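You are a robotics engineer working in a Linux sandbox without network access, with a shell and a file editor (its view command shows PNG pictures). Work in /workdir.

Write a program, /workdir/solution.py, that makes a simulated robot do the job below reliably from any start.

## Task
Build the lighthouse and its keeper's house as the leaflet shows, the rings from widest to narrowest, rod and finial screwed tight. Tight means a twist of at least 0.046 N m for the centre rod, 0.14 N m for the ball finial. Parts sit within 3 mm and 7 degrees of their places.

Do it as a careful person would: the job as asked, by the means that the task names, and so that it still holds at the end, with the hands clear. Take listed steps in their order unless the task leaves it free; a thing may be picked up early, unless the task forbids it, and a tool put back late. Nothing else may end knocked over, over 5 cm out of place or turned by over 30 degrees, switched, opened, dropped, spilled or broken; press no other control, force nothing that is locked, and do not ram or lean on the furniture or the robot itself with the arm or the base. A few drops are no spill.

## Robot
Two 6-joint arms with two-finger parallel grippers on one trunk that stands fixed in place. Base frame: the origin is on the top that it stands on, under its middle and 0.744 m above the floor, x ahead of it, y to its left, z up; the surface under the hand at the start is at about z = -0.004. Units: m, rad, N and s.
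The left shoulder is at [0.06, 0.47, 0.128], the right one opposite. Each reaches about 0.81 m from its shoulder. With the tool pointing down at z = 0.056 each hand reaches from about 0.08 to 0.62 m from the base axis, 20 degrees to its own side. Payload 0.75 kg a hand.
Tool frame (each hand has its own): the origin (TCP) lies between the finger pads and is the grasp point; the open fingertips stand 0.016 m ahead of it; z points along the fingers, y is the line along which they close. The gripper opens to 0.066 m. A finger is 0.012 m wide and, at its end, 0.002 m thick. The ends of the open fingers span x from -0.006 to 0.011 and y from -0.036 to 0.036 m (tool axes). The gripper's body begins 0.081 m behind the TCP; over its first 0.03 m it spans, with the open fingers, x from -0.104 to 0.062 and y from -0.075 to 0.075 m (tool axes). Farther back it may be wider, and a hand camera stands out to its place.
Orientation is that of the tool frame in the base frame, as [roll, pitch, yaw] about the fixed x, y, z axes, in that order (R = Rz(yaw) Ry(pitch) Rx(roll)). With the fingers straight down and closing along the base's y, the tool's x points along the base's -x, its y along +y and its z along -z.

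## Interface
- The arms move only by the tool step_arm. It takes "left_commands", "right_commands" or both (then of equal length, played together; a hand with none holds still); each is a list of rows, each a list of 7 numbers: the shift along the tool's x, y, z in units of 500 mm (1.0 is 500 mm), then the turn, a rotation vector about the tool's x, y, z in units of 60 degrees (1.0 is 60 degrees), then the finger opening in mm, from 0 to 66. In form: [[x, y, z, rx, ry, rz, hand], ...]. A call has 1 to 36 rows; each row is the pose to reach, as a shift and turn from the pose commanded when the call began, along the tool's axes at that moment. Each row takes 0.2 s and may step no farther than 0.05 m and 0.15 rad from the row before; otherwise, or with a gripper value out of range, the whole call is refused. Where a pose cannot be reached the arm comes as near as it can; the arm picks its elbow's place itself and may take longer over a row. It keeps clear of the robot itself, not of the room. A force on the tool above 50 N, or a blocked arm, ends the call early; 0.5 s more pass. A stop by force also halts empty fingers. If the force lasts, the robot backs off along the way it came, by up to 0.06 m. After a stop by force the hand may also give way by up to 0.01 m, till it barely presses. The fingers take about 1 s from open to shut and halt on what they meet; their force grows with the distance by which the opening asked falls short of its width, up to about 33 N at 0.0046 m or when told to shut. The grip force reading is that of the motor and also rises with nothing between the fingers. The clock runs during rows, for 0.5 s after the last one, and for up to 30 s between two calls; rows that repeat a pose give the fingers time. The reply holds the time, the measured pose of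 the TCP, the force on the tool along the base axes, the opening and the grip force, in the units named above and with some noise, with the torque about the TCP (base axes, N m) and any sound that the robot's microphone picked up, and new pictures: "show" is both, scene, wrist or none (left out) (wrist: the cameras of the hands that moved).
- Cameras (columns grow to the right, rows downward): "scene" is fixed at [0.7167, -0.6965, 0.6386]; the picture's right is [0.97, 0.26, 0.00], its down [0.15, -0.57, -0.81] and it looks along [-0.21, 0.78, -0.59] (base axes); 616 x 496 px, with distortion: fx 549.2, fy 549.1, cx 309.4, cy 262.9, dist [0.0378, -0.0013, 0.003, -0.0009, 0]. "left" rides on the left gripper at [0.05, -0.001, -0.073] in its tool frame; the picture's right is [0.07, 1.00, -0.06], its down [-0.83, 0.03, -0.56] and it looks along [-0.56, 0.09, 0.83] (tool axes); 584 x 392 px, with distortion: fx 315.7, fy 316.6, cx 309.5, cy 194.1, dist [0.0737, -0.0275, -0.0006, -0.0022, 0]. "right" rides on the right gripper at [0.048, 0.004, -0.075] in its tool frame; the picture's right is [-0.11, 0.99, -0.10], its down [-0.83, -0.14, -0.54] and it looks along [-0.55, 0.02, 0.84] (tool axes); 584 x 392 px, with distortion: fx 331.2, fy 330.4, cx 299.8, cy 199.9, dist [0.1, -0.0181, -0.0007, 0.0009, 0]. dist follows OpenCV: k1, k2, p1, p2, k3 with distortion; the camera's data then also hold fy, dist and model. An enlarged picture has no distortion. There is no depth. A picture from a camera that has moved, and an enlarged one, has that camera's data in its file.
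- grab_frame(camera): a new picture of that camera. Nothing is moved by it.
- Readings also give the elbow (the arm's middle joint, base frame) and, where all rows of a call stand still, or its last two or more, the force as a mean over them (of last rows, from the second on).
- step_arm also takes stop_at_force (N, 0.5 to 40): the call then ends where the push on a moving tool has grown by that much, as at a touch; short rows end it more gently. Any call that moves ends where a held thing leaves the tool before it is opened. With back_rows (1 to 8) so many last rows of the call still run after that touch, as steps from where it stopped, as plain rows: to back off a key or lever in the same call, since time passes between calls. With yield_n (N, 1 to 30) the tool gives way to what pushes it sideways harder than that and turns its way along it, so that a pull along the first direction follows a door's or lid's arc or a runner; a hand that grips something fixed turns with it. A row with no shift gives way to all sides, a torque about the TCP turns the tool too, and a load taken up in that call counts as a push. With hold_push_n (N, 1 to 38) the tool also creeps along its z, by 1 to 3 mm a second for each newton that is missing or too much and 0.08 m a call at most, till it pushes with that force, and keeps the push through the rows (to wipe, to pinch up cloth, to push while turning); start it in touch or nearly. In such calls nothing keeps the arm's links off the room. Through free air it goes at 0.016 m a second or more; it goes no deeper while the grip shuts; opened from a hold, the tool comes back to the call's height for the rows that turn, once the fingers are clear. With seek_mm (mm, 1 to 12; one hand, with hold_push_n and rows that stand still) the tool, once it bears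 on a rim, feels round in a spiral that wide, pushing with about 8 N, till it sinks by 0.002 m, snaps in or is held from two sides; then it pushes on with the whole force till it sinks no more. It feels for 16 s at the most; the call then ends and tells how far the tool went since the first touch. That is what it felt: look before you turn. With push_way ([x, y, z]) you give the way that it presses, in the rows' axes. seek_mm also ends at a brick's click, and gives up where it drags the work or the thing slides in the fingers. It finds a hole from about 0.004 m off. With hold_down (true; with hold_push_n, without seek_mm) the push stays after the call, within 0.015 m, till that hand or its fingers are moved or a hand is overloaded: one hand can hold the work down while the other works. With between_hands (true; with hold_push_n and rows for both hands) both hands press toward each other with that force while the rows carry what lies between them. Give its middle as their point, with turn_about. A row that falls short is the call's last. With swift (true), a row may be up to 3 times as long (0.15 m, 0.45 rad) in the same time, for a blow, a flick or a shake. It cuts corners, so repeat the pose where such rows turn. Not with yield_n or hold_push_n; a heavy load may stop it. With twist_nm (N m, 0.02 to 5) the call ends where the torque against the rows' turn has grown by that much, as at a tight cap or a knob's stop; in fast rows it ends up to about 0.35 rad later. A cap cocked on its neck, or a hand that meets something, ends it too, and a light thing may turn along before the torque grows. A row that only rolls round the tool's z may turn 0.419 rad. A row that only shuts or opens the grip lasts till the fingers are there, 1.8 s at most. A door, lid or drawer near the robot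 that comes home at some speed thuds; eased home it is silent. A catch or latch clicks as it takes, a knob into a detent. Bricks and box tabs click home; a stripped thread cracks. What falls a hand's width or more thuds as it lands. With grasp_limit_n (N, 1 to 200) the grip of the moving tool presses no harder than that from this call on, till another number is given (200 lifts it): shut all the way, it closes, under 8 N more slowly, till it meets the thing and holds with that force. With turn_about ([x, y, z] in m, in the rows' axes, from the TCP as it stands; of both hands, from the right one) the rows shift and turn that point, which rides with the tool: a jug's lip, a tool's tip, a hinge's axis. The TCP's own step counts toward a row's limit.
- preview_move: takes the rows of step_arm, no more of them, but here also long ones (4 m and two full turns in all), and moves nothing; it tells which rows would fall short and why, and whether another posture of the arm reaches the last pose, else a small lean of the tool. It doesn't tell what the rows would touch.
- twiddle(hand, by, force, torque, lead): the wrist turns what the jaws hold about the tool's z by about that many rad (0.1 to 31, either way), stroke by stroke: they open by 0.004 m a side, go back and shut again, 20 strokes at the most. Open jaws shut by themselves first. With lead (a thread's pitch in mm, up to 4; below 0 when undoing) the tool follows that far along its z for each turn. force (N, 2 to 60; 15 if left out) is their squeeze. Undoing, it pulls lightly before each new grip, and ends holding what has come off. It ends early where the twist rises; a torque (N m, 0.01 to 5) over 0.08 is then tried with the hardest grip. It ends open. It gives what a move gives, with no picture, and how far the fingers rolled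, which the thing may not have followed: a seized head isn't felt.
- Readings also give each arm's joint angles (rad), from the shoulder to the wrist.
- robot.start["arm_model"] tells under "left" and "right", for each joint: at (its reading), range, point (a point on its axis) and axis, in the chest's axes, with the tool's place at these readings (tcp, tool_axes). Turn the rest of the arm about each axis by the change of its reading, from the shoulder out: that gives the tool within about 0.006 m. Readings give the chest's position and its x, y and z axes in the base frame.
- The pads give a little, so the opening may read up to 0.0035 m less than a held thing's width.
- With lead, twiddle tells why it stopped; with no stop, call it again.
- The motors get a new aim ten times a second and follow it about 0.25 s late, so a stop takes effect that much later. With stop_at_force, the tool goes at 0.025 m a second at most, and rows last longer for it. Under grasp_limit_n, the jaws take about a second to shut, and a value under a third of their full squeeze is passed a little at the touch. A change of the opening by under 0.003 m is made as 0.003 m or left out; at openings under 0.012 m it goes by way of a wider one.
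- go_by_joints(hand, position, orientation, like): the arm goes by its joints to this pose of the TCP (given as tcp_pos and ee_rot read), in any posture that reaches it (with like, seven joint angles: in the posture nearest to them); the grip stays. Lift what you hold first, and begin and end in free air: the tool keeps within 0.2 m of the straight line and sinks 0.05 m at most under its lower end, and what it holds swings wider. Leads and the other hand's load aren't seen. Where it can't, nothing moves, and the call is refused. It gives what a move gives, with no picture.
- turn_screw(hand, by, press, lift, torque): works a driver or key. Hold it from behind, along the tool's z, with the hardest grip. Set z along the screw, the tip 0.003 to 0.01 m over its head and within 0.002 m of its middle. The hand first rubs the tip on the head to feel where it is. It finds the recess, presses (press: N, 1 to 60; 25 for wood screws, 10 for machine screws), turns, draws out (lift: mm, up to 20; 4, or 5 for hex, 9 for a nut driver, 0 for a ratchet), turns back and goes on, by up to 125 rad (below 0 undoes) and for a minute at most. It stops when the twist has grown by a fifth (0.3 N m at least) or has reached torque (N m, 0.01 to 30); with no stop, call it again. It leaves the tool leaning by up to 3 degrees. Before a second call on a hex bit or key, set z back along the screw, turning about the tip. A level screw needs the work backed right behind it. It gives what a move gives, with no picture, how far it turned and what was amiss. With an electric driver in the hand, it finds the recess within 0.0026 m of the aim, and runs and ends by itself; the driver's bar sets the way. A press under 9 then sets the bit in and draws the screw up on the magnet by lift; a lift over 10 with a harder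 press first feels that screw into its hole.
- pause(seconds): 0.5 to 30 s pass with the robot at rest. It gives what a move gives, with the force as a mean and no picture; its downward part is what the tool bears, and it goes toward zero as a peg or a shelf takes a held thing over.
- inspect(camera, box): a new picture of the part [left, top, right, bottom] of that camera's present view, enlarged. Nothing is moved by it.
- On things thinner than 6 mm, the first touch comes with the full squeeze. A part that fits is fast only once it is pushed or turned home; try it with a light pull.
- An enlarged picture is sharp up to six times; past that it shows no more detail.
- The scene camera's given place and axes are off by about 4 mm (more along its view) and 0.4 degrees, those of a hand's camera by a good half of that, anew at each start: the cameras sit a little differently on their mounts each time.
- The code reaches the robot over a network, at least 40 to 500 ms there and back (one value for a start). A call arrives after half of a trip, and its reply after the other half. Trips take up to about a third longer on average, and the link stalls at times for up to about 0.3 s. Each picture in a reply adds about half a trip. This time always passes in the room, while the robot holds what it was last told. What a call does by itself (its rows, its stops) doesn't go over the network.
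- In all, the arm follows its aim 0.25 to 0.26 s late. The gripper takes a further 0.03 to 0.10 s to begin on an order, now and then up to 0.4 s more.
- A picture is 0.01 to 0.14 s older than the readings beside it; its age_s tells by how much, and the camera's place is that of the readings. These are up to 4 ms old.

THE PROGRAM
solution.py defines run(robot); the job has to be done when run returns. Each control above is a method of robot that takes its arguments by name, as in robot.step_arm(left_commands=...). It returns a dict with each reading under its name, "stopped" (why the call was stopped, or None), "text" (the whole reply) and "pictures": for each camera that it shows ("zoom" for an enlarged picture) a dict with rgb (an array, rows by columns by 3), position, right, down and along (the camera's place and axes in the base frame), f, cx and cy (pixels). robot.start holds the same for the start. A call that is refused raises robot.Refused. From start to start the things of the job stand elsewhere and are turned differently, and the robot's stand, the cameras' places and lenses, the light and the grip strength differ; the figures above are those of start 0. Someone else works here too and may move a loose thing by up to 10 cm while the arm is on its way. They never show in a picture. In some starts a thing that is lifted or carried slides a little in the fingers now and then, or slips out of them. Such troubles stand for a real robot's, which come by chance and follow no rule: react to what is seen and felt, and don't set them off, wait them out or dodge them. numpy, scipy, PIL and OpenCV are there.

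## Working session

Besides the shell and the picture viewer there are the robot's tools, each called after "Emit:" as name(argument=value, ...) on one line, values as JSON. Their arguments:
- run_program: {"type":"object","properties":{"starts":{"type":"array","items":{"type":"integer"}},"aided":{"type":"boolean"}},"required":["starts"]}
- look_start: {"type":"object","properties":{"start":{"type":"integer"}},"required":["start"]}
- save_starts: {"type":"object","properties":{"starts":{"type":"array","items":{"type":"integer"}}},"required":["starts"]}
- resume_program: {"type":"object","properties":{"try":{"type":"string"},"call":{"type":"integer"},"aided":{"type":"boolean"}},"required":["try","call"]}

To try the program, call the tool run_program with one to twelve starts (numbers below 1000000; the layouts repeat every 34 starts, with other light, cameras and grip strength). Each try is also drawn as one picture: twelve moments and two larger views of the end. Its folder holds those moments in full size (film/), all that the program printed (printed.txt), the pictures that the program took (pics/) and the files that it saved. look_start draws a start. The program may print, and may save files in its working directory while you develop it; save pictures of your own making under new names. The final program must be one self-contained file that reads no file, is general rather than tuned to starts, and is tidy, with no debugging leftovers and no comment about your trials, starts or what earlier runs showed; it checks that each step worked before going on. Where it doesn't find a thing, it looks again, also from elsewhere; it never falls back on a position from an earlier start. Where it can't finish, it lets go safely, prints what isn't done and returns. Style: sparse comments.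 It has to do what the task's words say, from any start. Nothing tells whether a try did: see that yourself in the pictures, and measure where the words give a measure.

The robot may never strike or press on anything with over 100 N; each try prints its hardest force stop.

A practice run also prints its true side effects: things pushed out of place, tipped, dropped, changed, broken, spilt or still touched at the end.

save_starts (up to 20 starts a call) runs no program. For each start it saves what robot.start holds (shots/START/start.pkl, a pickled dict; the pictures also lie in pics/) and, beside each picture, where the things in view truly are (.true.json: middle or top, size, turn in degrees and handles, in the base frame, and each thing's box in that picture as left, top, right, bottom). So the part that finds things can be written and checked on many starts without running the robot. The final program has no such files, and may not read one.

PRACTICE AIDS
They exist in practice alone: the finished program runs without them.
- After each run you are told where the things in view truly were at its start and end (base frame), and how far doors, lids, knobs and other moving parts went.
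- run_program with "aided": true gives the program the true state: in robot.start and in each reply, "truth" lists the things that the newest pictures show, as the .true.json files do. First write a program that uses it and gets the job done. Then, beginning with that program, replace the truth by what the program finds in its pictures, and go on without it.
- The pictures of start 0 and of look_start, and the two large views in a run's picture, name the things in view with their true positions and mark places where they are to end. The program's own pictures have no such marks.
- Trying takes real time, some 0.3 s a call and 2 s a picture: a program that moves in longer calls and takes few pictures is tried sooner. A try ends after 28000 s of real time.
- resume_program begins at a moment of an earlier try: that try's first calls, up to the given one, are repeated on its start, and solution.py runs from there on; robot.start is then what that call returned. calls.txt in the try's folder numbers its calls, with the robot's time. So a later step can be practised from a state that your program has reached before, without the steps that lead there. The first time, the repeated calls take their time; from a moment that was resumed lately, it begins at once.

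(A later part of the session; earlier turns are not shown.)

```bash
cd /workdir && ls && wc -l src/*.py exp/*.py && cat build.sh
```

```text
__pycache__
build.sh
cal_views.pkl
calib.py
dev.py
exp
kin.py
layouts.pkl
models.py
mont.py
obs_hand.pkl
obs_rock.pkl
obs_scene.pkl
old
pano
par.json
pics
runs
shots
solution.py
src
start0
t1.py
t10.py
t2.py
t3.py
t4.py
t5.py
t6.py
t7.py
t8.py
t9.py
truth.py
v
  171 src/a_geom.py
  129 src/b_shape.py
  106 src/c_kit.py
  123 src/d_belief.py
  225 src/e_view.py
   82 src/e_zfind.py
  179 src/f_arm.py
  143 src/g_cell.py
  142 src/h_plan.py
   93 src/i_find.py
  104 src/j_hand.py
   23 exp/base0.py
   32 exp/base1.py
   83 exp/e10.py
   20 exp/e5.py
   31 exp/e6.py
   18 exp/e7.py
   10 exp/e8.py
   30 exp/e9.py
   59 exp/hook.py
 1803 total
#!/bin/bash
cat src/[a-y]_*.py "${@:-src/z_run.py}" > solution.py; python3 -m py_compile solution.py
```

```bash
cd /workdir && cat src/a_geom.py src/b_shape.py src/c_kit.py
```

```text
import copy
import itertools
from functools import cached_property, lru_cache
from types import SimpleNamespace

import cv2
import numpy as np
from scipy.linalg import block_diag
from scipy.spatial import ConvexHull
from scipy.spatial.transform import Rotation

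MM = 0.001
DEG = np.pi / 180
EX, EY, EZ = np.eye(3)


def unit(v):
    v = np.asarray(v, float)
    return v / np.maximum(np.linalg.norm(v, axis=-1, keepdims=True), 1e-12)


def norm(v):
    return float(np.linalg.norm(v))


def wrap(a):
    return (a + np.pi) % (2 * np.pi) - np.pi


def rot(v):
    return cv2.Rodrigues(np.asarray(v, float))[0]


def rotvec(R):
    return Rotation.from_matrix(R).as_rotvec()


def rz(a):
    c, s = np.cos(a), np.sin(a)
    return np.array([[c, -s, 0], [s, c, 0], [0, 0, 1.0]])


def ry(a):
    c, s = np.cos(a), np.sin(a)
    return np.array([[c, 0, s], [0, 1.0, 0], [-s, 0, c]])


def pose(p=(0, 0, 0), R=np.eye(3)):
    T = np.eye(4)
    T[:3, :3], T[:3, 3] = R, p
    return T


def inv(T):
    return pose(-T[:3, :3].T @ T[:3, 3], T[:3, :3].T)


def apply(T, P):
    return np.asarray(P) @ T[:3, :3].T + T[:3, 3]


def shifted(T, d):
    return pose(T[:3, 3] + d, T[:3, :3])


def nudged(T, d):
    """Shift by d[:3] and turn by d[3:] about the pose's own origin, in outer axes."""
    return pose(T[:3, 3] + d[:3], rot(d[3:6]) @ T[:3, :3])


def gap(A, B):
    """The nudge that takes A to B."""
    return np.r_[B[:3, 3] - A[:3, 3], rotvec(B[:3, :3] @ A[:3, :3].T)]


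def cross(a, b):
    a, b = np.asarray(a), np.asarray(b)
    return a[..., [1, 2, 0]] * b[..., [2, 0, 1]] - a[..., [2, 0, 1]] * b[..., [1, 2, 0]]


def carried(r):
    """Maps the nudge of a pose to that of a point which rides on it, r away."""
    J = np.eye(6)
    J[:3, 3:] = cross(r, np.eye(3))
    return J


def swing(a, b):
    """The least rotation that takes direction a to direction b."""
    c = cross(a, b)
    if norm(c) < 1e-9:
        return np.eye(3) if a @ b > 0 else rot(unit(cross(a, [0.3, 0.5, 0.8])) * np.pi)
    return rot(unit(c) * np.arctan2(norm(c), a @ b))


def angle(a, b):
    return float(np.arctan2(norm(cross(a, b)), a @ b))


def yaw_of(T):
    return float(np.arctan2(T[1, 0], T[0, 0]))


def hand_axes(heading, lean):
    """Fingers down, then leant so that they point towards the heading."""
    return rz(heading) @ ry(np.pi - lean)


class Chain:
    """Kinematics of one arm: waist, shoulder, elbow and a ball wrist."""
    JOINTS = [0, 1, 3, 4, 5, 6]

    def __init__(self, model, chest):
        at, points = np.array(model['at'])[self.JOINTS], np.array(model['point'])[self.JOINTS] + chest
        side = np.sign(model['axis'][0][2])
        self.sign = np.array([side, 1, 1, side, 1, side])
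        self.low, self.high = np.array(model['range'])[self.JOINTS].T
        self.shoulder = points[1]
        upper = points[2] - points[1]
        self.lengths = np.array([norm(upper), norm(points[4] - points[2]),
                                 norm(np.array(model['tcp']) + chest - points[4])])
        out = upper[:2] @ [np.cos(side * at[0]), np.sin(side * at[0])]
        self.crank = np.arctan2(out, upper[2]) - at[1]

    def frames(self, q):
        """The tool's pose, and a point on each joint's axis and its direction."""
        a = q * self.sign
        R0 = rz(a[0])
        elbow = self.shoulder + R0 @ ry(a[1] + self.crank)[:, 2] * self.lengths[0]
        R2 = R0 @ ry(a[1] + a[2])
        wrist = elbow + R2[:, 2] * self.lengths[1]
        R3 = R2 @ rz(a[3])
        R = R3 @ ry(a[4]) @ rz(a[5])
        points = np.array([self.shoulder, self.shoulder, elbow, wrist, wrist, wrist])
        axes = np.array([EZ, R0[:, 1], R0[:, 1], R2[:, 2], R3[:, 1], R[:, 2]]) * self.sign[:, None]
        return pose(wrist + R[:, 2] * self.lengths[2], R), points, axes

    def fk(self, q):
        return self.frames(q)[0]

    def jacobian(self, q):
        T, points, axes = self.frames(q)
        return np.vstack([cross(axes, T[:3, 3] - points).T, axes.T])

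    def gravity(self, q):
        """Roughly the torque of the arm's own weight at each joint."""
        T, points, axes = self.frames(q)
        masses = ((0.8, (points[1] + points[2]) / 2, 2), (0.8, (points[2] + points[3]) / 2, 4),
                  (1.0, apply(T, [-0.01, 0, -0.12]), 6))
        return sum((cross(at - points, -9.81 * kg * EZ) * axes).sum(1) * (np.arange(6) < n) for kg, at, n in masses)

    def refine(self, q, T):
        for _ in range(2):
            J = self.jacobian(q)
            q = q + J.T @ np.linalg.solve(J @ J.T + 1e-4 * np.eye(6), gap(self.fk(q), T))
        return q

    def ik(self, T):
        """The postures with the elbow up: wrist bent down, and bent up."""
        upper, fore, hand = self.lengths
        w = T[:3, 3] - T[:3, 2] * hand - self.shoulder
        cosine = (w @ w - upper ** 2 - fore ** 2) / (2 * upper * fore)
        if abs(cosine) > 0.995:
            return []
        bend = np.arccos(cosine)
        lift = np.arctan2(np.hypot(w[0], w[1]), w[2]) - np.arctan2(fore * np.sin(bend), upper + fore * cosine)
        waist = np.arctan2(w[1], w[0])
        W = (rz(waist) @ ry(lift + bend)).T @ T[:3, :3]
        a = np.array([waist, lift - self.crank, bend + self.crank, np.arctan2(W[1, 2], W[0, 2]),
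                      np.arccos(np.clip(W[2, 2], -1, 1)), np.arctan2(W[2, 1], -W[2, 0])])
        return [self.sign * a, self.sign * np.r_[a[:3], wrap(a[3] + np.pi), -a[4], wrap(a[5] + np.pi)]]


class Shape:
    """The edges and convex blocks of a part, in mm of the kit's drawing, origin under its middle."""

    def __init__(self):
        self.rims, self.flanks, self.wires, self.lines, self.hulls = [], [], [], [], []
        self.clear = False

    def block(self, points):
        self.hulls.append(ConvexHull(np.array(points, float)))
        return self

    @cached_property
    def corners(self):
        return np.vstack([hull.points[hull.vertices] for hull in self.hulls])

    @cached_property
    def planes(self):
        faces = [np.unique(hull.equations.round(4), axis=0) for hull in self.hulls]
        most = max(len(f) for f in faces)
        return np.array([np.resize(f, (most, 4)) for f in faces]).transpose(1, 0, 2)

    @cached_property
    def skin(self):
        """Points all over the surface."""
        spacing = max(6.0, np.median(np.ptp(self.corners, axis=0)) / 12)
        points = [self.corners] + [np.c_[r * np.cos(a), r * np.sin(a), z + 0 * a]
                                   for r, z, _ in self.wires for a in [np.arange(0, 2 * np.pi, 0.2)]]
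        for hull in self.hulls:
            for a, b, c in hull.points[hull.simplices]:
                n = int(max(norm(b - a), norm(c - a), norm(c - b)) / spacing) + 1
                u, v = np.array(np.triu_indices(n + 1)) / n
                points.append(a + np.outer(u, b - a) + np.outer(1 - v, c - a))
        points = np.vstack(points)
        first = np.unique(np.floor(points / spacing), axis=0, return_index=True)[1]
        return points[np.sort(first)]

    def turned(self, profile, at=(0, 0), smooth=False):
        """A convex turned piece from (radius, height) pairs, bottom first."""
        p = np.array(profile, float)
        step = np.diff(np.vstack([[0, p[0, 1]], p, [0, p[-1, 1]]]), axis=0)
        normal = unit(np.c_[step[:, 1], -step[:, 0]])
        self.rims += [(*at, *p[k], *normal[k], *normal[k + 1], smooth) for k in range(len(p))]
        self.flanks += [(*at, *p[k], *p[k + 1]) for k in range(len(p) - 1)]
        a = np.arange(16) * np.pi / 8
        return self.block([(at[0] + r * np.cos(t), at[1] + r * np.sin(t), z) for r, z in p for t in a])

    def peg(self, at, z, height=8.0, radius=2.8):
        return self.turned([(radius, z), (radius, z + height - 0.9), (radius - 0.9, z + height)], at, True)

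    def circle(self, radius, z, facing):
        """A circle on a face that looks up (1) or down (-1), or seen from all sides (0)."""
        self.rims.append((0, 0, radius, z, 0, facing or 1, 0, facing or -1, False))
        return self

    def wire(self, radius, z, half):
        self.wires.append((radius, z, half))
        return self

    def bore(self, radius, top):
        return self.circle(radius, top, 1).circle(radius, 0, -1)

    def faceted(self, points, smooth=False):
        points = np.array(points, float)
        hull = ConvexHull(points)
        for k, corners in enumerate(hull.simplices):
            for m, other in enumerate(hull.neighbors[k]):
                a, b = hull.equations[k, :3], hull.equations[other, :3]
                if other > k and a @ b < 0.99:
                    self.lines.append((*points[np.delete(corners, m)], a, b, smooth))
        return self.block(points)

    def patch(self, points, normal):
        points = np.array(points, float)
        self.lines += [(a, b, normal, normal, False) for a, b in zip(points, np.roll(points, 1, 0))]
        return self

    def edges(self, eye, spacing):
        """Points and tangents of the edges that face the eye, and whether each is an outline."""
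        out = []
        for x, y, r, z, ar, az, br, bz, smooth in self.rims:
            n = int(np.clip(2 * np.pi * r / spacing, 10, 90))
            a = (np.arange(n) + 0.5) * 2 * np.pi / n
            radial = np.c_[np.cos(a), np.sin(a), np.zeros(n)]
            P = radial * r + (x, y, z)
            sight = unit(eye - P)
            across = (sight * radial).sum(1)
            first, second = across * ar + sight[:, 2] * az > 0, across * br + sight[:, 2] * bz > 0
            keep = (first ^ second) if smooth else (first | second)
            out.append((P[keep], cross(EZ, radial[keep]), (first ^ second)[keep]))
        for r, z, half in self.wires:
            n = int(np.clip(np.pi * r / spacing, 10, 60))
            a = (np.arange(n) + 0.5) * 2 * np.pi / n
            P, t = np.c_[r * np.cos(a), r * np.sin(a), np.full(n, z)], np.c_[-np.sin(a), np.cos(a), np.zeros(n)]
            out += [(P + side * unit(cross(t, eye - P)), t, np.zeros(n, bool)) for side in (half, -half)]
        for x, y, r0, z0, r1, z1 in self.flanks:
            e = eye - (x, y, z0)
            c = (r0 + (r1 - r0) / (z1 - z0) * e[2]) / max(np.hypot(e[0], e[1]), 1e-6)
            if abs(c) < 1:
                for a in np.arctan2(e[1], e[0]) + np.arccos(c) * np.array([1, -1]):
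                    radial = np.array([np.cos(a), np.sin(a), 0])
                    out.append(along(radial * r0 + (x, y, z0), radial * r1 + (x, y, z1), spacing, True))
        for A, B, a, b, smooth in self.lines:
            first, second = (eye - A) @ a > 0, (eye - A) @ b > 0
            if first != second or (first and not smooth):
                out.append(along(A, B, spacing, first != second))
        return [np.concatenate(part) for part in zip(*out)]

    def hides(self, eye, P, grow):
        """Which of the points lie behind this shape, seen from the eye."""
        normals = self.planes[..., :3]
        start = (normals @ eye + self.planes[..., 3] - grow)[..., None]
        rate = normals @ (P - eye).T
        t = -start / np.where(np.abs(rate) < 1e-9, 1e-9, rate)
        enter, leave = np.where(rate < 0, t, 0).max(0), np.where(rate >= 0, t, 1).min(0)
        return (enter.clip(0) < leave.clip(None, 1)).any(0)

    def distance(self, P):
        return (self.planes[..., :3] @ P.T + self.planes[..., 3:]).max(0).min(0)


def along(A, B, spacing, outline):
    n = int(np.clip(round(norm(B - A) / spacing), 1, 80))
    return A + np.outer((np.arange(n) + 0.5) / n, B - A), np.tile(unit(B - A), (n, 1)), np.full(n, outline)


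def box(x, y, z):
    return list(itertools.product(x, y, z))


KIT_SCALE = 0.9625 * MM
MAT = 6.5 * MM
ROCK_TOP, ROD_TOP, STUD = 17.8, 217.0, 11.7
STUD_AT, SPRUCE_AT, HOUSE_AT = (58.8, -1.7), (-85.9, 27.9), (-29.7, -13.3)
RINGS = [f'ring {k + 1}' for k in range(7)]
# In the leaflet's order: each part, what it sits on, where, and how far what goes into it stands above that place.
SEATS = {'spruce': ('rock', (*SPRUCE_AT, ROCK_TOP), 8), 'house': ('rock', (*HOUSE_AT, ROCK_TOP), 8),
         'roof': ('house', (0, 0, 32), 8), 'chimney': ('roof', (0, 0, 21), 8),
         'rod': ('rock', (*STUD_AT, ROCK_TOP), STUD),
         **{name: ('rod', (0, 0, z), ROD_TOP + STUD - z) for name, z in
            zip(RINGS + ['gallery', 'lens', 'glazing', 'cap', 'finial'], [*range(0, 169, 24), 178, 173.2, 203, 221])}}
SQUARE = ('house', 'roof')
SIDES = {'house': [EX, -EX, EY, -EY, EZ], 'roof': [EX, -EX, (0, 16, 17)], 'spruce': [(1, 0, 0.28)]}


def rock_shape():
    rim = np.array([(-108.5, 48.8), (-113.1, -21.0), (-84.0, -55.8), (-5.9, -65.6), (83.5, -57.4), (120.4, -20.5),
                    (114.4, 32.4), (63.8, 60.9), (-44.7, 62.7)])
    shape = Shape().faceted([(*p, z) for p in rim for z in (0.8, 16.2)] + [(*p, 17.5) for p in rim - 1.2 * unit(rim)],
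                            smooth=True)
    for at in (SPRUCE_AT, np.add(HOUSE_AT, (14, 0)), np.add(HOUSE_AT, (-14, 0))):
        shape.peg(at, 17.5)
    return shape.peg(STUD_AT, 17.5, 11.5)


def house_shape():
    shape = Shape().faceted(box((-26, 26), (-21, 21), (0.3, 31.7)))
    for side in (1, -1):
        shape.patch([(side * 26, y, z) for y, z in oblong(-5, 5, 11.8, 22.8)], side * EX)
        for opening in (oblong(-20, -12, 11.8, 22.8), oblong(-5.1, 5.1, 0.4, 21), oblong(12, 20, 11.8, 22.8)):
            shape.patch([(x, side * 21, z) for x, z in opening], side * EY)
        shape.peg((side * 14, 0), 31.7)
    return shape


def leaflet_shape():
    """An A3 card that leans back on a foot, in true mm; it faces along x."""
    up = np.array([-np.sin(31 * DEG), 0, np.cos(31 * DEG)])
    face = [y * EY + h * up for y, h in oblong(-209, 209, 0, 300)]
    return Shape().patch(face, cross(EY, up)).block(face + [p - 4 * EX for p in face])


def glazing_shape():
    shape = Shape().turned([(17.6, 0), (17.6, 30)]).circle(17.6, 2.7, 0).circle(17.6, 0, 0)
    shape.clear = True
    return shape


def oblong(left, right, low, high):
    return [(left, low), (right, low), (right, high), (left, high)]


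@lru_cache(None)
def shape_of(name):
    if name in RINGS:
        less = 1.6 * RINGS.index(name)
        return Shape().turned([(29 - less, 0.3), (27.43 - less, 23.65)]).bore(6.46, 23.65)
    return {
        'rock': rock_shape,
        'house': house_shape,
        'glazing': glazing_shape,
        'leaflet': leaflet_shape,
        'mat': lambda: Shape().patch([(x, y, 6.7) for x, y in oblong(-149, 149, -418, 418)], EZ)
        .block(box((-149, 149), (-418, 418), (0, 6.7))),
        'rests': lambda: Shape().block(box((41, 55), (-16, 16), (0, 15))).block(box((191, 205), (-16, 16), (0, 15))),
        'spruce': lambda: Shape().turned([(15.45, 0), (15.9, 10.4), (10.35, 23.8)], smooth=True)
        .turned([(12.9, 23.8), (6.1, 39.75)]).turned([(8.9, 39.75), (0.6, 60)]),
        'roof': lambda: Shape().faceted(box((-28, 28), (-25, 25), (0, 4.9)) + box((-28, 28), (-8, 8), (21,)))
        .peg((0, 0), 21),
        'chimney': lambda: Shape().turned([(7.37, 0), (7.37, 16.9)]).turned([(8.4, 16.9), (8.4, 21)])
        .circle(4.9, 21, 1),
        'rod': lambda: Shape().turned([(5.9, 0), (5.9, ROD_TOP - 1.7), (4.2, ROD_TOP)], smooth=True)
        .peg((0, 0), ROD_TOP, 11.3),
        'gallery': lambda: Shape().turned([(28, 0), (28, 5.2)]).turned([(12.9, 5.2), (12.9, 9.7)]).bore(6.46, 9.7)
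        .wire(26.6, 17.3, 0.6).wire(26.6, 11.75, 0.6),
        'lens': lambda: Shape().turned([(9.85, 0), (11.36, 2.5), (11.36, 18.7), (9.85, 21)], smooth=True).bore(6.4, 21),
        'cap': lambda: Shape().turned([(22, 0), (22, 7.9), (10.5, 18)]).bore(6.5, 18),
        'finial': lambda: Shape().turned([(6.7, 0), (10, 4.3), (11.1, 8.8), (11.1, 17.2), (9.45, 21.6), (5.7, 24.6),
                                          (2.5, 26)], smooth=True),
    }[name]()


@lru_cache(None)
def finger_shape(opening):
    """Both fingers in tool axes, in mm."""
    shape, w = Shape(), opening / 2
    for side in (1, -1):
        shape.faceted(box((6.3, -3.5), (side * w, side * (w + 1.9)), (16,))
                      + box((18.2, -26), (side * (w + 6.3), side * (w + 28.6)), (-45,)))
        shape.block(box((12, -19), (side * (w + 7), side * (w + 27)), (-68,))
                    + box((24, -25), (side * (w + 6), side * (w + 27)), (-42,))
                    + box((13, -15), (side * (w + 4), side * (w + 17)), (-18,)))
    shape.lines = [line for line in shape.lines if max(line[0][2], line[1][2]) > 0]
    return shape


PALM = (Shape().block(box((-20, 14), (-76, 76), (-66, -90)) + box((-34, 28), (-20, 20), (-90, -98)))
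        .block(box((-36, 28), (-24, 24), (-90, -150)) + box((-22, 22), (-28, 28), (-220,)))
        .block([(x, y, z) for x, z in ((-103, -83), (-114, -113), (-68, -135), (-30, -128), (-30, -110))
                for y in (-24, 24)])
        .block(box((25, 62), (-11, 11), (-66, -92))))
FOREARM = Shape().block(box((-28, 28), (-32, 32), (-25, 315)))
UPPER_ARM = Shape().block(box((-50, 35), (-45, 45), (60, 325)))
TRUNK = Shape().block(box((-80, 80), (-80, 80), (-128, 30)))
```

```bash
cd /workdir && cat src/d_belief.py src/e_view.py src/e_zfind.py
```

```text
def spread(shift, turn):
    """Standard deviations of a pose, from mm and degrees (one figure or three)."""
    return np.r_[np.ones(3) * shift * MM, np.ones(3) * turn * DEG]


class Frame:
    """A pose in the room, or on a parent frame or arm."""

    def __init__(self, value, parent=None):
        self.value, self.parent, self.span = value, parent, None

    @property
    def T(self):
        return self.value if self.parent is None else self.parent.T @ self.value

    def move(self, d):
        self.value = nudged(self.value, d)

    def slopes(self, size):
        """How the pose depends on the filter's state."""
        J, R = np.zeros((6, size)), np.eye(3)
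        if self.parent is not None:
            base = self.parent.T
            J, R = carried(self.T[:3, 3] - base[:3, 3]) @ self.parent.slopes(size), base[:3, :3]
        if self.span is not None:
            J[:, self.span] = block_diag(R, R)
        return J


class Scale:
    """Metres for each mm of the drawing."""

    def __init__(self, value):
        self.value, self.span = value, None

    def move(self, d):
        self.value = self.value * np.exp(d[0])


class Thing(Frame):
    def __init__(self, name, shape, value, scale, parent=None):
        super().__init__(value, parent)
        self.name, self.shape, self.scale = name, shape, scale

    def at(self, T):
        return Thing(self.name, self.shape, T, Scale(self.scale.value))

    def local(self, P):
        return apply(inv(self.T), P) / self.scale.value

    def point(self, P):
        return apply(self.T, np.asarray(P, float) * self.scale.value)

    def place(self, x=0.0, y=0.0, z=0.0):
        """The pose of a spot on the thing."""
        return self.T @ pose(np.array([x, y, z]) * self.scale.value)

    def hides(self, eye, P, grow):
        return self.shape.hides(self.local(eye), self.local(P), grow)

    def distance(self, P):
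        return self.shape.distance(self.local(P)) * self.scale.value


class Belief:
    """A Kalman filter over the poses of things and cameras, the arms' faults and the kit's size."""
    FLOOR = np.r_[spread(0.1, 0.2), 0.003]

    def __init__(self):
        self.cov, self.nodes = np.zeros((0, 0)), []

    def doubt(self, node, sigma):
        """Enter a node, or forget what was known of it."""
        if node.span is None:
            node.span = slice(len(self.cov), len(self.cov) + len(sigma))
            self.cov = block_diag(self.cov, np.eye(len(sigma)))
            self.nodes.append(node)
        self.fade(node.span, 0.0, sigma)
        return node

    def fade(self, span, keep, sigma):
        self.cov[span, :] *= keep
        self.cov[:, span] *= keep
        self.cov[span, span] += np.diag(np.square(sigma)) * (1 - keep ** 2)

    def loosen(self, node, sigma):
        self.cov[node.span, node.span] += np.diag(np.square(sigma))

    def hang(self, frame, parent, sigma, T=None):
        """Let a frame ride on another parent from now on."""
        frame.value, frame.parent = inv(parent.T) @ (frame.T if T is None else T), parent
        self.doubt(frame, sigma)

    def slopes(self, thing, other):
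        n = len(self.cov)
        A = np.zeros((7, n))
        A[:6] = thing.slopes(n) - carried(thing.T[:3, 3] - other.T[:3, 3]) @ other.slopes(n)
        if thing.scale.span is not None:
            A[6, thing.scale.span] = 1
        return A

    def between(self, thing, other):
        """The covariance of a thing's pose and size as seen from another frame."""
        A = self.slopes(thing, other)
        return A @ self.cov @ A.T + np.diag(self.FLOOR ** 2)

    def learn(self, thing, camera, found, info):
        """Take in a fit: the pose and size that a camera found, and the information behind them."""
        A = self.slopes(thing, camera)
        shared = self.cov @ A.T
        S = A @ shared + np.diag(self.FLOOR ** 2)
        wanted, gain = inv(camera.T) @ found.T, shared @ np.linalg.inv(S)
        slack = np.zeros(7)
        for _ in range(3):
            rest = np.r_[gap(thing.T, camera.T @ wanted), np.log(found.scale.value / thing.scale.value)] - slack
            step = gain @ rest
            slack += rest - A @ step
            for node in self.nodes:
                node.move(step[node.span])
        self.cov -= shared @ np.linalg.solve(np.eye(7) + info @ S, info) @ shared.T
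        self.cov = (self.cov + self.cov.T) / 2


class Camera(Frame):
    def __init__(self, name, picture, value, parent=None):
        super().__init__(value, parent)
        self.name, self.lens, self.size = name, picture, np.array(np.shape(picture['rgb'])[1::-1])

    def pixels(self, P, T=None):
        """Where points lie in the plain, distorted picture."""
        X = apply(inv(self.T if T is None else T), P)
        xy = (X[:, :2] / np.maximum(X[:, 2:], 0.01)).clip(-1.3, 1.3)
        k1, k2 = self.lens.get('dist', (0, 0))[:2]
        r2 = (xy ** 2).sum(1, keepdims=True)
        return xy * (1 + k1 * r2 + k2 * r2 ** 2) * self.lens['f'] + (self.lens['cx'], self.lens['cy'])

    def sees(self, P, T=None, border=8):
        uv = self.pixels(P, T)
        return ((uv > border) & (uv < self.size - border)).all(1)

    def box_around(self, P, margin):
        uv = self.pixels(P).clip(0, self.size)
        half = self.size / 2 * np.clip(((np.ptp(uv, axis=0) + 2 * margin) / self.size).max(), 1 / 6, 1)
        middle = ((uv.min(0) + uv.max(0)) / 2).clip(half, self.size - half)
        return [int(round(v)) for v in (*(middle - half), *(middle + half))]


class View:
    """An undistorted picture with its camera's pose."""

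    def __init__(self, picture, T):
        self.T = T
        self.f, self.centre = picture['f'], np.array([picture['cx'], picture['cy']])
        self.rgb = np.asarray(picture['rgb'], np.uint8)
        self.size = np.array(self.rgb.shape[1::-1])
        self.fields = {}

    def project(self, P):
        X = apply(inv(self.T), P)
        return X[..., :2] / np.maximum(X[..., 2:], 1e-3) * self.f + self.centre

    def ray(self, uv):
        d = (np.asarray(uv, float) - self.centre) / self.f
        return np.concatenate([d, np.ones(d.shape[:-1] + (1,))], -1) @ self.T[:3, :3].T

    def on_level(self, uv, z):
        d = self.ray(uv)
        return self.T[:3, 3] + d * (z - self.T[2, 3]) / np.minimum(d[..., 2:], -1e-3)

    def inside(self, uv, border=0):
        return ((uv >= border) & (uv <= self.size - 1 - border)).all(-1)

    def pixels(self, uv):
        flat = np.asarray(uv, np.float32).reshape(len(uv), -1, 2)
        got = cv2.remap(self.rgb, flat[..., 0] - 0.5, flat[..., 1] - 0.5, cv2.INTER_LINEAR,
                        borderMode=cv2.BORDER_REPLICATE)
        return got.reshape(np.shape(uv)[:-1] + (3,)).astype(np.float32)

    def outline(self, thing, others=(), spacing=7.0):
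        """The visible edge points of a thing (its own axes), their pixels and normals, and which are outline."""
        eye, scale = self.T[:3, 3], thing.scale.value
        depth = max(np.linalg.norm(thing.point(thing.shape.corners) - eye, axis=1).min(), 0.06)
        P, t, rim = thing.shape.edges(thing.local(eye), spacing * depth / self.f / scale)
        X = thing.point(P)
        uv = self.project(X)
        d = self.project(thing.point(P + 0.05 * t)) - uv
        ahead = (X - eye) @ self.T[:3, 2]
        keep = self.inside(uv, 4) & (ahead > 0.02) & (np.linalg.norm(d, axis=1) * ahead > 0.01 * scale * self.f)
        if not thing.shape.clear:
            keep[keep] = ~thing.hides(eye, X[keep], -0.25)
        for other in others:
            if keep.any():
                keep[keep] = ~other.hides(eye, X[keep] + unit(eye - X[keep]) * 2.5 * MM, 0.7)
        return P[keep], uv[keep], unit(d[keep])[:, ::-1] * (1, -1), rim[keep]

    def in_front(self, thing, others, margin):
        """Those of the others that may hide some of the thing."""
        box_of = self.project(thing.point(thing.shape.corners))
        low, high = box_of.min(0) - margin, box_of.max(0) + margin
        spans = [(other, self.project(other.point(other.shape.corners))) for other in others]
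        return [other for other, uv in spans if other.name != thing.name and not other.shape.clear
                and (uv.max(0) > low).all() and (uv.min(0) < high).all()]

    def edge_hits(self, uv, normal, reach):
        """For each point the offsets of the best colour edges along its normal, and their worth."""
        steps = np.arange(-reach - 6, reach + 7)
        side = normal[:, ::-1] * (1, -1)
        line = uv[:, None] + steps[None, :, None] * normal[:, None]
        profile = sum(self.pixels(line + k * side[:, None]) for k in (-2, -1, 0, 1, 2)) / 5
        profile = np.sqrt(profile + 12) * 22
        slope = (2 * (profile[:, 3:-1] - profile[:, 1:-3]) + profile[:, 4:] - profile[:, :-4]) / 8
        g = np.linalg.norm(slope, axis=2)
        a, b, c = g[:, :-2], g[:, 1:-1], g[:, 2:]
        peak = np.where((b > a) & (b >= c) & self.inside(line[:, 3:-3], 2), b, 0)
        offset = steps[3:-3] + 0.5 * (a - c) / np.minimum(a - 2 * b + c, -1e-6)
        best = np.argsort(-peak, axis=1)[:, :5]
        strength = np.take_along_axis(peak, best, 1)
        worth = strength ** 3 / (strength ** 3 + 7.0 ** 3) * (strength / (strength[:, :1] + 1e-6)) ** 0.7
        return np.take_along_axis(offset, best, 1).clip(-reach - 4, reach + 4), worth

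    def field(self, shrink):
        """Edge direction (as a doubled angle) and sureness at each pixel of the shrunken picture."""
        if shrink not in self.fields:
            small = cv2.resize(self.rgb, None, fx=1 / shrink, fy=1 / shrink, interpolation=cv2.INTER_AREA)
            small = cv2.GaussianBlur(np.sqrt(small.astype(np.float32) + 12) * 22, (0, 0), 0.6)
            gx, gy = (cv2.Sobel(small, cv2.CV_32F, k, 1 - k, scale=1 / 8) for k in (1, 0))
            xx, xy, yy = (gx * gx).sum(2), (gx * gy).sum(2), (gy * gy).sum(2)
            self.fields[shrink] = cv2.GaussianBlur(np.dstack([xx - yy, 2 * xy]) / (xx + yy + 50)[..., None],
                                                   (0, 0), 0.7)
        return self.fields[shrink]

    def match(self, uv, normal, reach, shrink):
        """How well an outline fits at each shift within reach, as a map with no shift in its middle."""
        field, n = self.field(shrink), int(np.ceil(reach / shrink))
        cell = np.floor(uv / shrink).astype(int)
        low, high = cell.min(0), cell.max(0)
        pattern = np.zeros((*(high - low + 1)[::-1], 2), np.float32)
        doubled = np.c_[normal[:, 0] ** 2 - normal[:, 1] ** 2, 2 * normal[:, 0] * normal[:, 1]]
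        np.add.at(pattern, tuple((cell - low).T[::-1]), doubled / len(uv))
        shift = np.float32([[1, 0, n - low[0]], [0, 1, n - low[1]]])
        window = cv2.warpAffine(field, shift, tuple(int(v) for v in high - low + 1 + 2 * n), flags=cv2.INTER_NEAREST)
        return cv2.matchTemplate(window, pattern, cv2.TM_CCORR)

    def best_shifts(self, uv, normal, reach, count):
        shrink = 2 if reach < 40 else 3
        score = self.match(uv, normal, reach, shrink)
        n = len(score) // 2
        grid = np.arange(-n, n + 1) / n
        score = score * (1 - 0.15 * (grid[:, None] ** 2 + grid ** 2))
        return [(cell - n) * shrink for cell, _ in peaks(score, 3, count)]


def joined(views):
    """One view made of several from the same place."""
    f = views[0].f
    low = np.min([-view.centre * f / view.f for view in views], axis=0)
    size = np.max([(view.size - view.centre) * f / view.f for view in views], axis=0) - low
    total = np.zeros((int(size[1]), int(size[0]), 4), np.float32)
    for view in views:
        k = f / view.f
        ramps = [np.minimum(np.arange(n), np.arange(n)[::-1]).clip(0, 12) for n in view.size]
        weight = np.outer(ramps[1], ramps[0]).astype(np.float32)[..., None]
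        shift = (0.5 - view.centre) * k - low - 0.5
        total += cv2.warpAffine(np.dstack([view.rgb * weight, weight]), np.c_[k * np.eye(2), shift], total.shape[1::-1])
    rgb = total[..., :3] / np.maximum(total[..., 3:], 1e-3)
    return View(dict(rgb=rgb.round(), f=f, cx=-low[0], cy=-low[1]), views[0].T)


def peaks(score, apart, count):
    """The highest local maxima as ((column, row), value)."""
    rows, columns = np.nonzero(score >= cv2.dilate(score, np.ones((2 * apart + 1,) * 2, np.uint8)))
    order = np.argsort(-score[rows, columns])[:count]
    return [(np.array([columns[k], rows[k]]), float(score[rows[k], columns[k]])) for k in order]


def camera_pose(picture):
    axes = np.column_stack([picture['right'], picture['down'], picture['along']])
    return pose(picture['position'], Rotation.from_matrix(axes).as_matrix())


class Fit:
    """A copy of a thing, moved till its edges lie on those of a picture; S is the covariance of its prior."""

    def __init__(self, view, thing, S, others, reaches, shift=(0, 0)):
        self.thing, self.prior, weights = thing.at(thing.T), thing.T, np.linalg.inv(S)
        self.share = self.count = self.surprise = 0.0
        middle = thing.point(thing.shape.corners.mean(0))
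        slopes = np.vstack([self.slopes(view, np.array([middle]), n[None]) for n in np.eye(2)])
        offset = S @ slopes.T @ np.linalg.solve(slopes @ S @ slopes.T + np.eye(2), shift)
        self.put(thing, offset)
        for reach in reaches:
            P, uv, normal, rim = view.outline(self.thing, others)
            if len(P) < 8:
                return
            hits, worth = view.edge_hits(uv, normal, reach)
            outward = np.sign(((uv - view.project(self.thing.point(P * (0, 0, 0.5) + (0, 0, 0.5 * P[:, 2].mean()))))
                               * normal).sum(1)) * rim
            for blur in np.geomspace(reach / 2, max(reach / 6, 0.9), 4):
                X = self.thing.point(P)
                pixel = (X - view.T[:3, 3]) @ view.T[:3, 2] / view.f
                miss = hits - ((view.project(X) - uv) * normal).sum(1)[:, None]
                like = worth * np.exp(-0.5 * (miss / blur) ** 2)
                total = like.sum(1)
                weight = total / (total + 0.15) / (0.2 + 0.6 * blur ** 2 + (0.15 * MM / pixel) ** 2)
                weight *= min(1, 80 / len(P))
                J = np.c_[self.slopes(view, X, normal), outward * (0.25 + 0.1 * MM / pixel)]
                H, b = J.T @ (J * weight[:, None]), J.T @ (weight * (like * miss).sum(1) / (total + 1e-9))
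                swell = H[:7, 7] / (H[7, 7] + 1)
                self.info = H[:7, :7] - np.outer(swell, H[:7, 7])
                offset = offset + np.linalg.solve(self.info + weights, b[:7] - swell * b[7] - weights @ offset)
                self.put(thing, offset)
        near = worth * (np.abs(miss) < 1.2 + 0.2 * MM / pixel[:, None])
        self.share, self.count = float(np.minimum(1, 1.5 * near.max(1)).mean()), len(P)
        self.surprise = float(offset @ weights @ offset)

    @property
    def merit(self):
        return self.share - 0.008 * self.surprise

    def put(self, thing, offset):
        self.thing.value = nudged(thing.T, offset)
        self.thing.scale.value = thing.scale.value * np.exp(offset[6])

    def slopes(self, view, X, normal):
        """How far each point moves along its normal in the picture, by the thing's nudge and growth."""
        pixel = (X - view.T[:3, 3]) @ view.T[:3, 2] / view.f
        slope = np.c_[normal, -(normal * (view.project(X) - view.centre)).sum(1) / view.f] / pixel[:, None]
        slope, arm = slope @ view.T[:3, :3].T, X - self.thing.T[:3, 3]
        return np.c_[slope, cross(arm, slope), (slope * arm).sum(1)]


def track(view, thing, S, others):
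    """The best fit of a thing near where it is expected."""
    corners = thing.point(thing.shape.corners)
    middle = corners.mean(0)
    across = view.T[:3, :2].T @ carried(middle - thing.T[:3, 3])[:3]
    pixels = view.f / norm(middle - view.T[:3, 3])
    reach = min(3.5 * np.sqrt(np.linalg.eigvalsh(across @ S[:6, :6] @ across.T)[-1]) * pixels, 200)
    others = view.in_front(thing, others, reach)
    warp = 2 * np.sqrt(np.trace(S[3:, 3:])) * np.linalg.norm(corners - middle, axis=1).max() * pixels
    reaches = (16, 9, 5, 4) if warp > 12 else (9, 5, 4)
    fits = [Fit(view, thing, S, others, reaches)]
    _, uv, normal, _ = view.outline(thing, others, 5.0)
    if reach > 6 and len(uv) >= 8:
        fits += [Fit(view, thing, S, others, reaches, shift) for shift in view.best_shifts(uv, normal, reach, 2)]
    return max(fits, key=lambda fit: fit.merit)


TINTS = {'mat': 'teal', 'rock': 'grey', 'spruce': 'green', 'house': 'white', 'roof': 'red', 'chimney': 'red',
         'rod': 'gold', 'gallery': 'dark', 'lens': 'gold', 'glazing': 'wire', 'cap': 'dark', 'finial': 'gold',
         **{name: ('red', 'white')[k % 2] for k, name in enumerate(RINGS)}}


class Chart:
    """A view redrawn as a map of the table, with a layer for each of the kit's colours."""
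    STEP, CORNER, SIZE = 2.5 * MM, np.array([0.05, -0.75]), (340, 600)

    def __init__(self, view, level, screens, wanted):
        cells = np.indices(self.SIZE).transpose(1, 2, 0) * self.STEP + self.CORNER
        cells = np.dstack([cells, np.full(self.SIZE, level)])
        uv = view.project(cells).clip(-9, 9999).astype(np.float32)
        free = np.ones(view.rgb.shape[:2], np.float32)
        for thing in screens:
            for hull in thing.shape.hulls:
                X = thing.point(hull.points)
                if ((X - view.T[:3, 3]) @ view.T[:3, 2] > 0.01).all():
                    cv2.fillConvexPoly(free, cv2.convexHull(view.project(X).astype(np.int32)), 0)
        self.seen = cv2.remap(free, uv, None, cv2.INTER_NEAREST) * wanted(cells.reshape(-1, 3)).reshape(self.SIZE)
        r, g, b = cv2.split(cv2.GaussianBlur(view.rgb.astype(np.float32), (0, 0), 0.7))
        most, least = np.maximum(np.maximum(r, g), b) + 20, np.minimum(np.minimum(r, g), b) + 20
        usual = (cv2.remap(most, uv, None, cv2.INTER_NEAREST) * self.seen).sum() / (self.seen.sum() + 1) + 1
        pixels = view.f * self.STEP / (1.3 * (view.T[2, 3] - level))
        thin = np.ones((2 * int(0.7 * pixels) + 3,) * 2, np.uint8)
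        layers = {'red': (3 * (r - np.maximum(g, b) - np.maximum(g - b, 0) / 2) / most).clip(0.3, 1.3),
                  'gold': (3 * (np.minimum(r, g) - b) / most).clip(0.6, 2),
                  'green': (4 * (g - np.maximum(r, b)) / most).clip(0, 1),
                  'teal': (3 * (np.minimum(g, b) - r) / most).clip(-0.3, 0.7),
                  'grey': (5 * least / most).clip(3.6, 4.6), 'white': (1.5 * least / usual + 1.5 * least / most).clip(1.9, 3.3),
                  'dark': np.log(usual / most).clip(0, 1.3),
                  'wire': (6 * cv2.morphologyEx(np.log(most), cv2.MORPH_BLACKHAT, thin)).clip(0, 4)}
        self.layers = {tint: cv2.remap(cv2.blur(layer, (int(pixels) + 1,) * 2), uv, None, cv2.INTER_LINEAR) * self.seen
                       for tint, layer in layers.items()}

    def contrast(self, tint, footprint):
        """At each cell, by how much a footprint laid there has more of a colour than its surroundings."""
        cells = footprint[:, ::-1] / self.STEP
        half = np.ceil(abs(cells).max(0)).astype(int) + 8
        inner = np.zeros(2 * half[::-1] + 1, np.float32)
        cv2.fillConvexPoly(inner, cv2.convexHull((cells + half).round().astype(np.int32)), 1)
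        away = cv2.distanceTransform((inner == 0).astype(np.uint8), cv2.DIST_L2, 3)
        means, shares = [], []
        for kernel in (inner, ((away > 2) & (away < 7)).astype(np.float32)):
            total, share = (cv2.filter2D(layer, -1, kernel / kernel.sum(), borderType=cv2.BORDER_CONSTANT)
                            for layer in (self.layers[tint], self.seen))
            means.append(total / np.maximum(share, 0.05))
            shares.append(share)
        return (means[0] - means[1]) * np.minimum(1, 1.3 * shares[0]) * (shares[0] > 0.4) * (shares[1] > 0.2)

    def blobs(self, tint, footprints, count):
        """The likeliest spots as (position, contrast for each footprint)."""
        scores = np.array([self.contrast(tint, footprint) for footprint in footprints])
        return [(cell[::-1] * self.STEP + self.CORNER, scores[:, cell[1], cell[0]])
                for cell, value in peaks(scores.max(0), 7, count) if value > 0.1]


def teal_only(view):
    """The view with the mat in pure teal and all else in red."""
    r, g, b = cv2.split(cv2.GaussianBlur(view.rgb.astype(np.float32), (0, 0), 0.8))
    grey = (128 + 2500 * (np.minimum(g, b) - r) / (g + 20)).clip(0, 255)
    return View(dict(rgb=np.dstack([255 - grey, grey, grey]), f=view.f, cx=view.centre[0], cy=view.centre[1]), view.T)


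def ways_to_lie(name, upset):
    """Poses in which a part may rest over the origin: as laid out, or upset."""
    shape = shape_of(name)
    if name == 'mat':
        turns = [rz(a) for a in np.arange(-30, 31, 2) * DEG]
    elif name == 'rod':
        turns = [rz(a) @ ry(90 * DEG) for a in np.arange(0, 360, 3) * DEG]
    elif name == 'rock':
        turns = [rz(a) for a in np.arange(0, 360, 6) * DEG]
    else:
        downs = [-EZ] if not upset else SIDES.get(name, [EX, EZ])
        turns = [rz(a) @ swing(unit(down), -EZ) for down in downs
                 for a in np.arange(0, 1 if name not in SQUARE and abs(down[2]) == 1 else 360, 15) * DEG]
    middle = (shape.corners.min(0) + shape.corners.max(0)) / 2
    lift = 10 if name == 'rod' and not upset else 0
    return [pose(KIT_SCALE * np.r_[-(R @ middle)[:2], lift - (shape.corners @ R[2]).min()], R) for R in turns]
```

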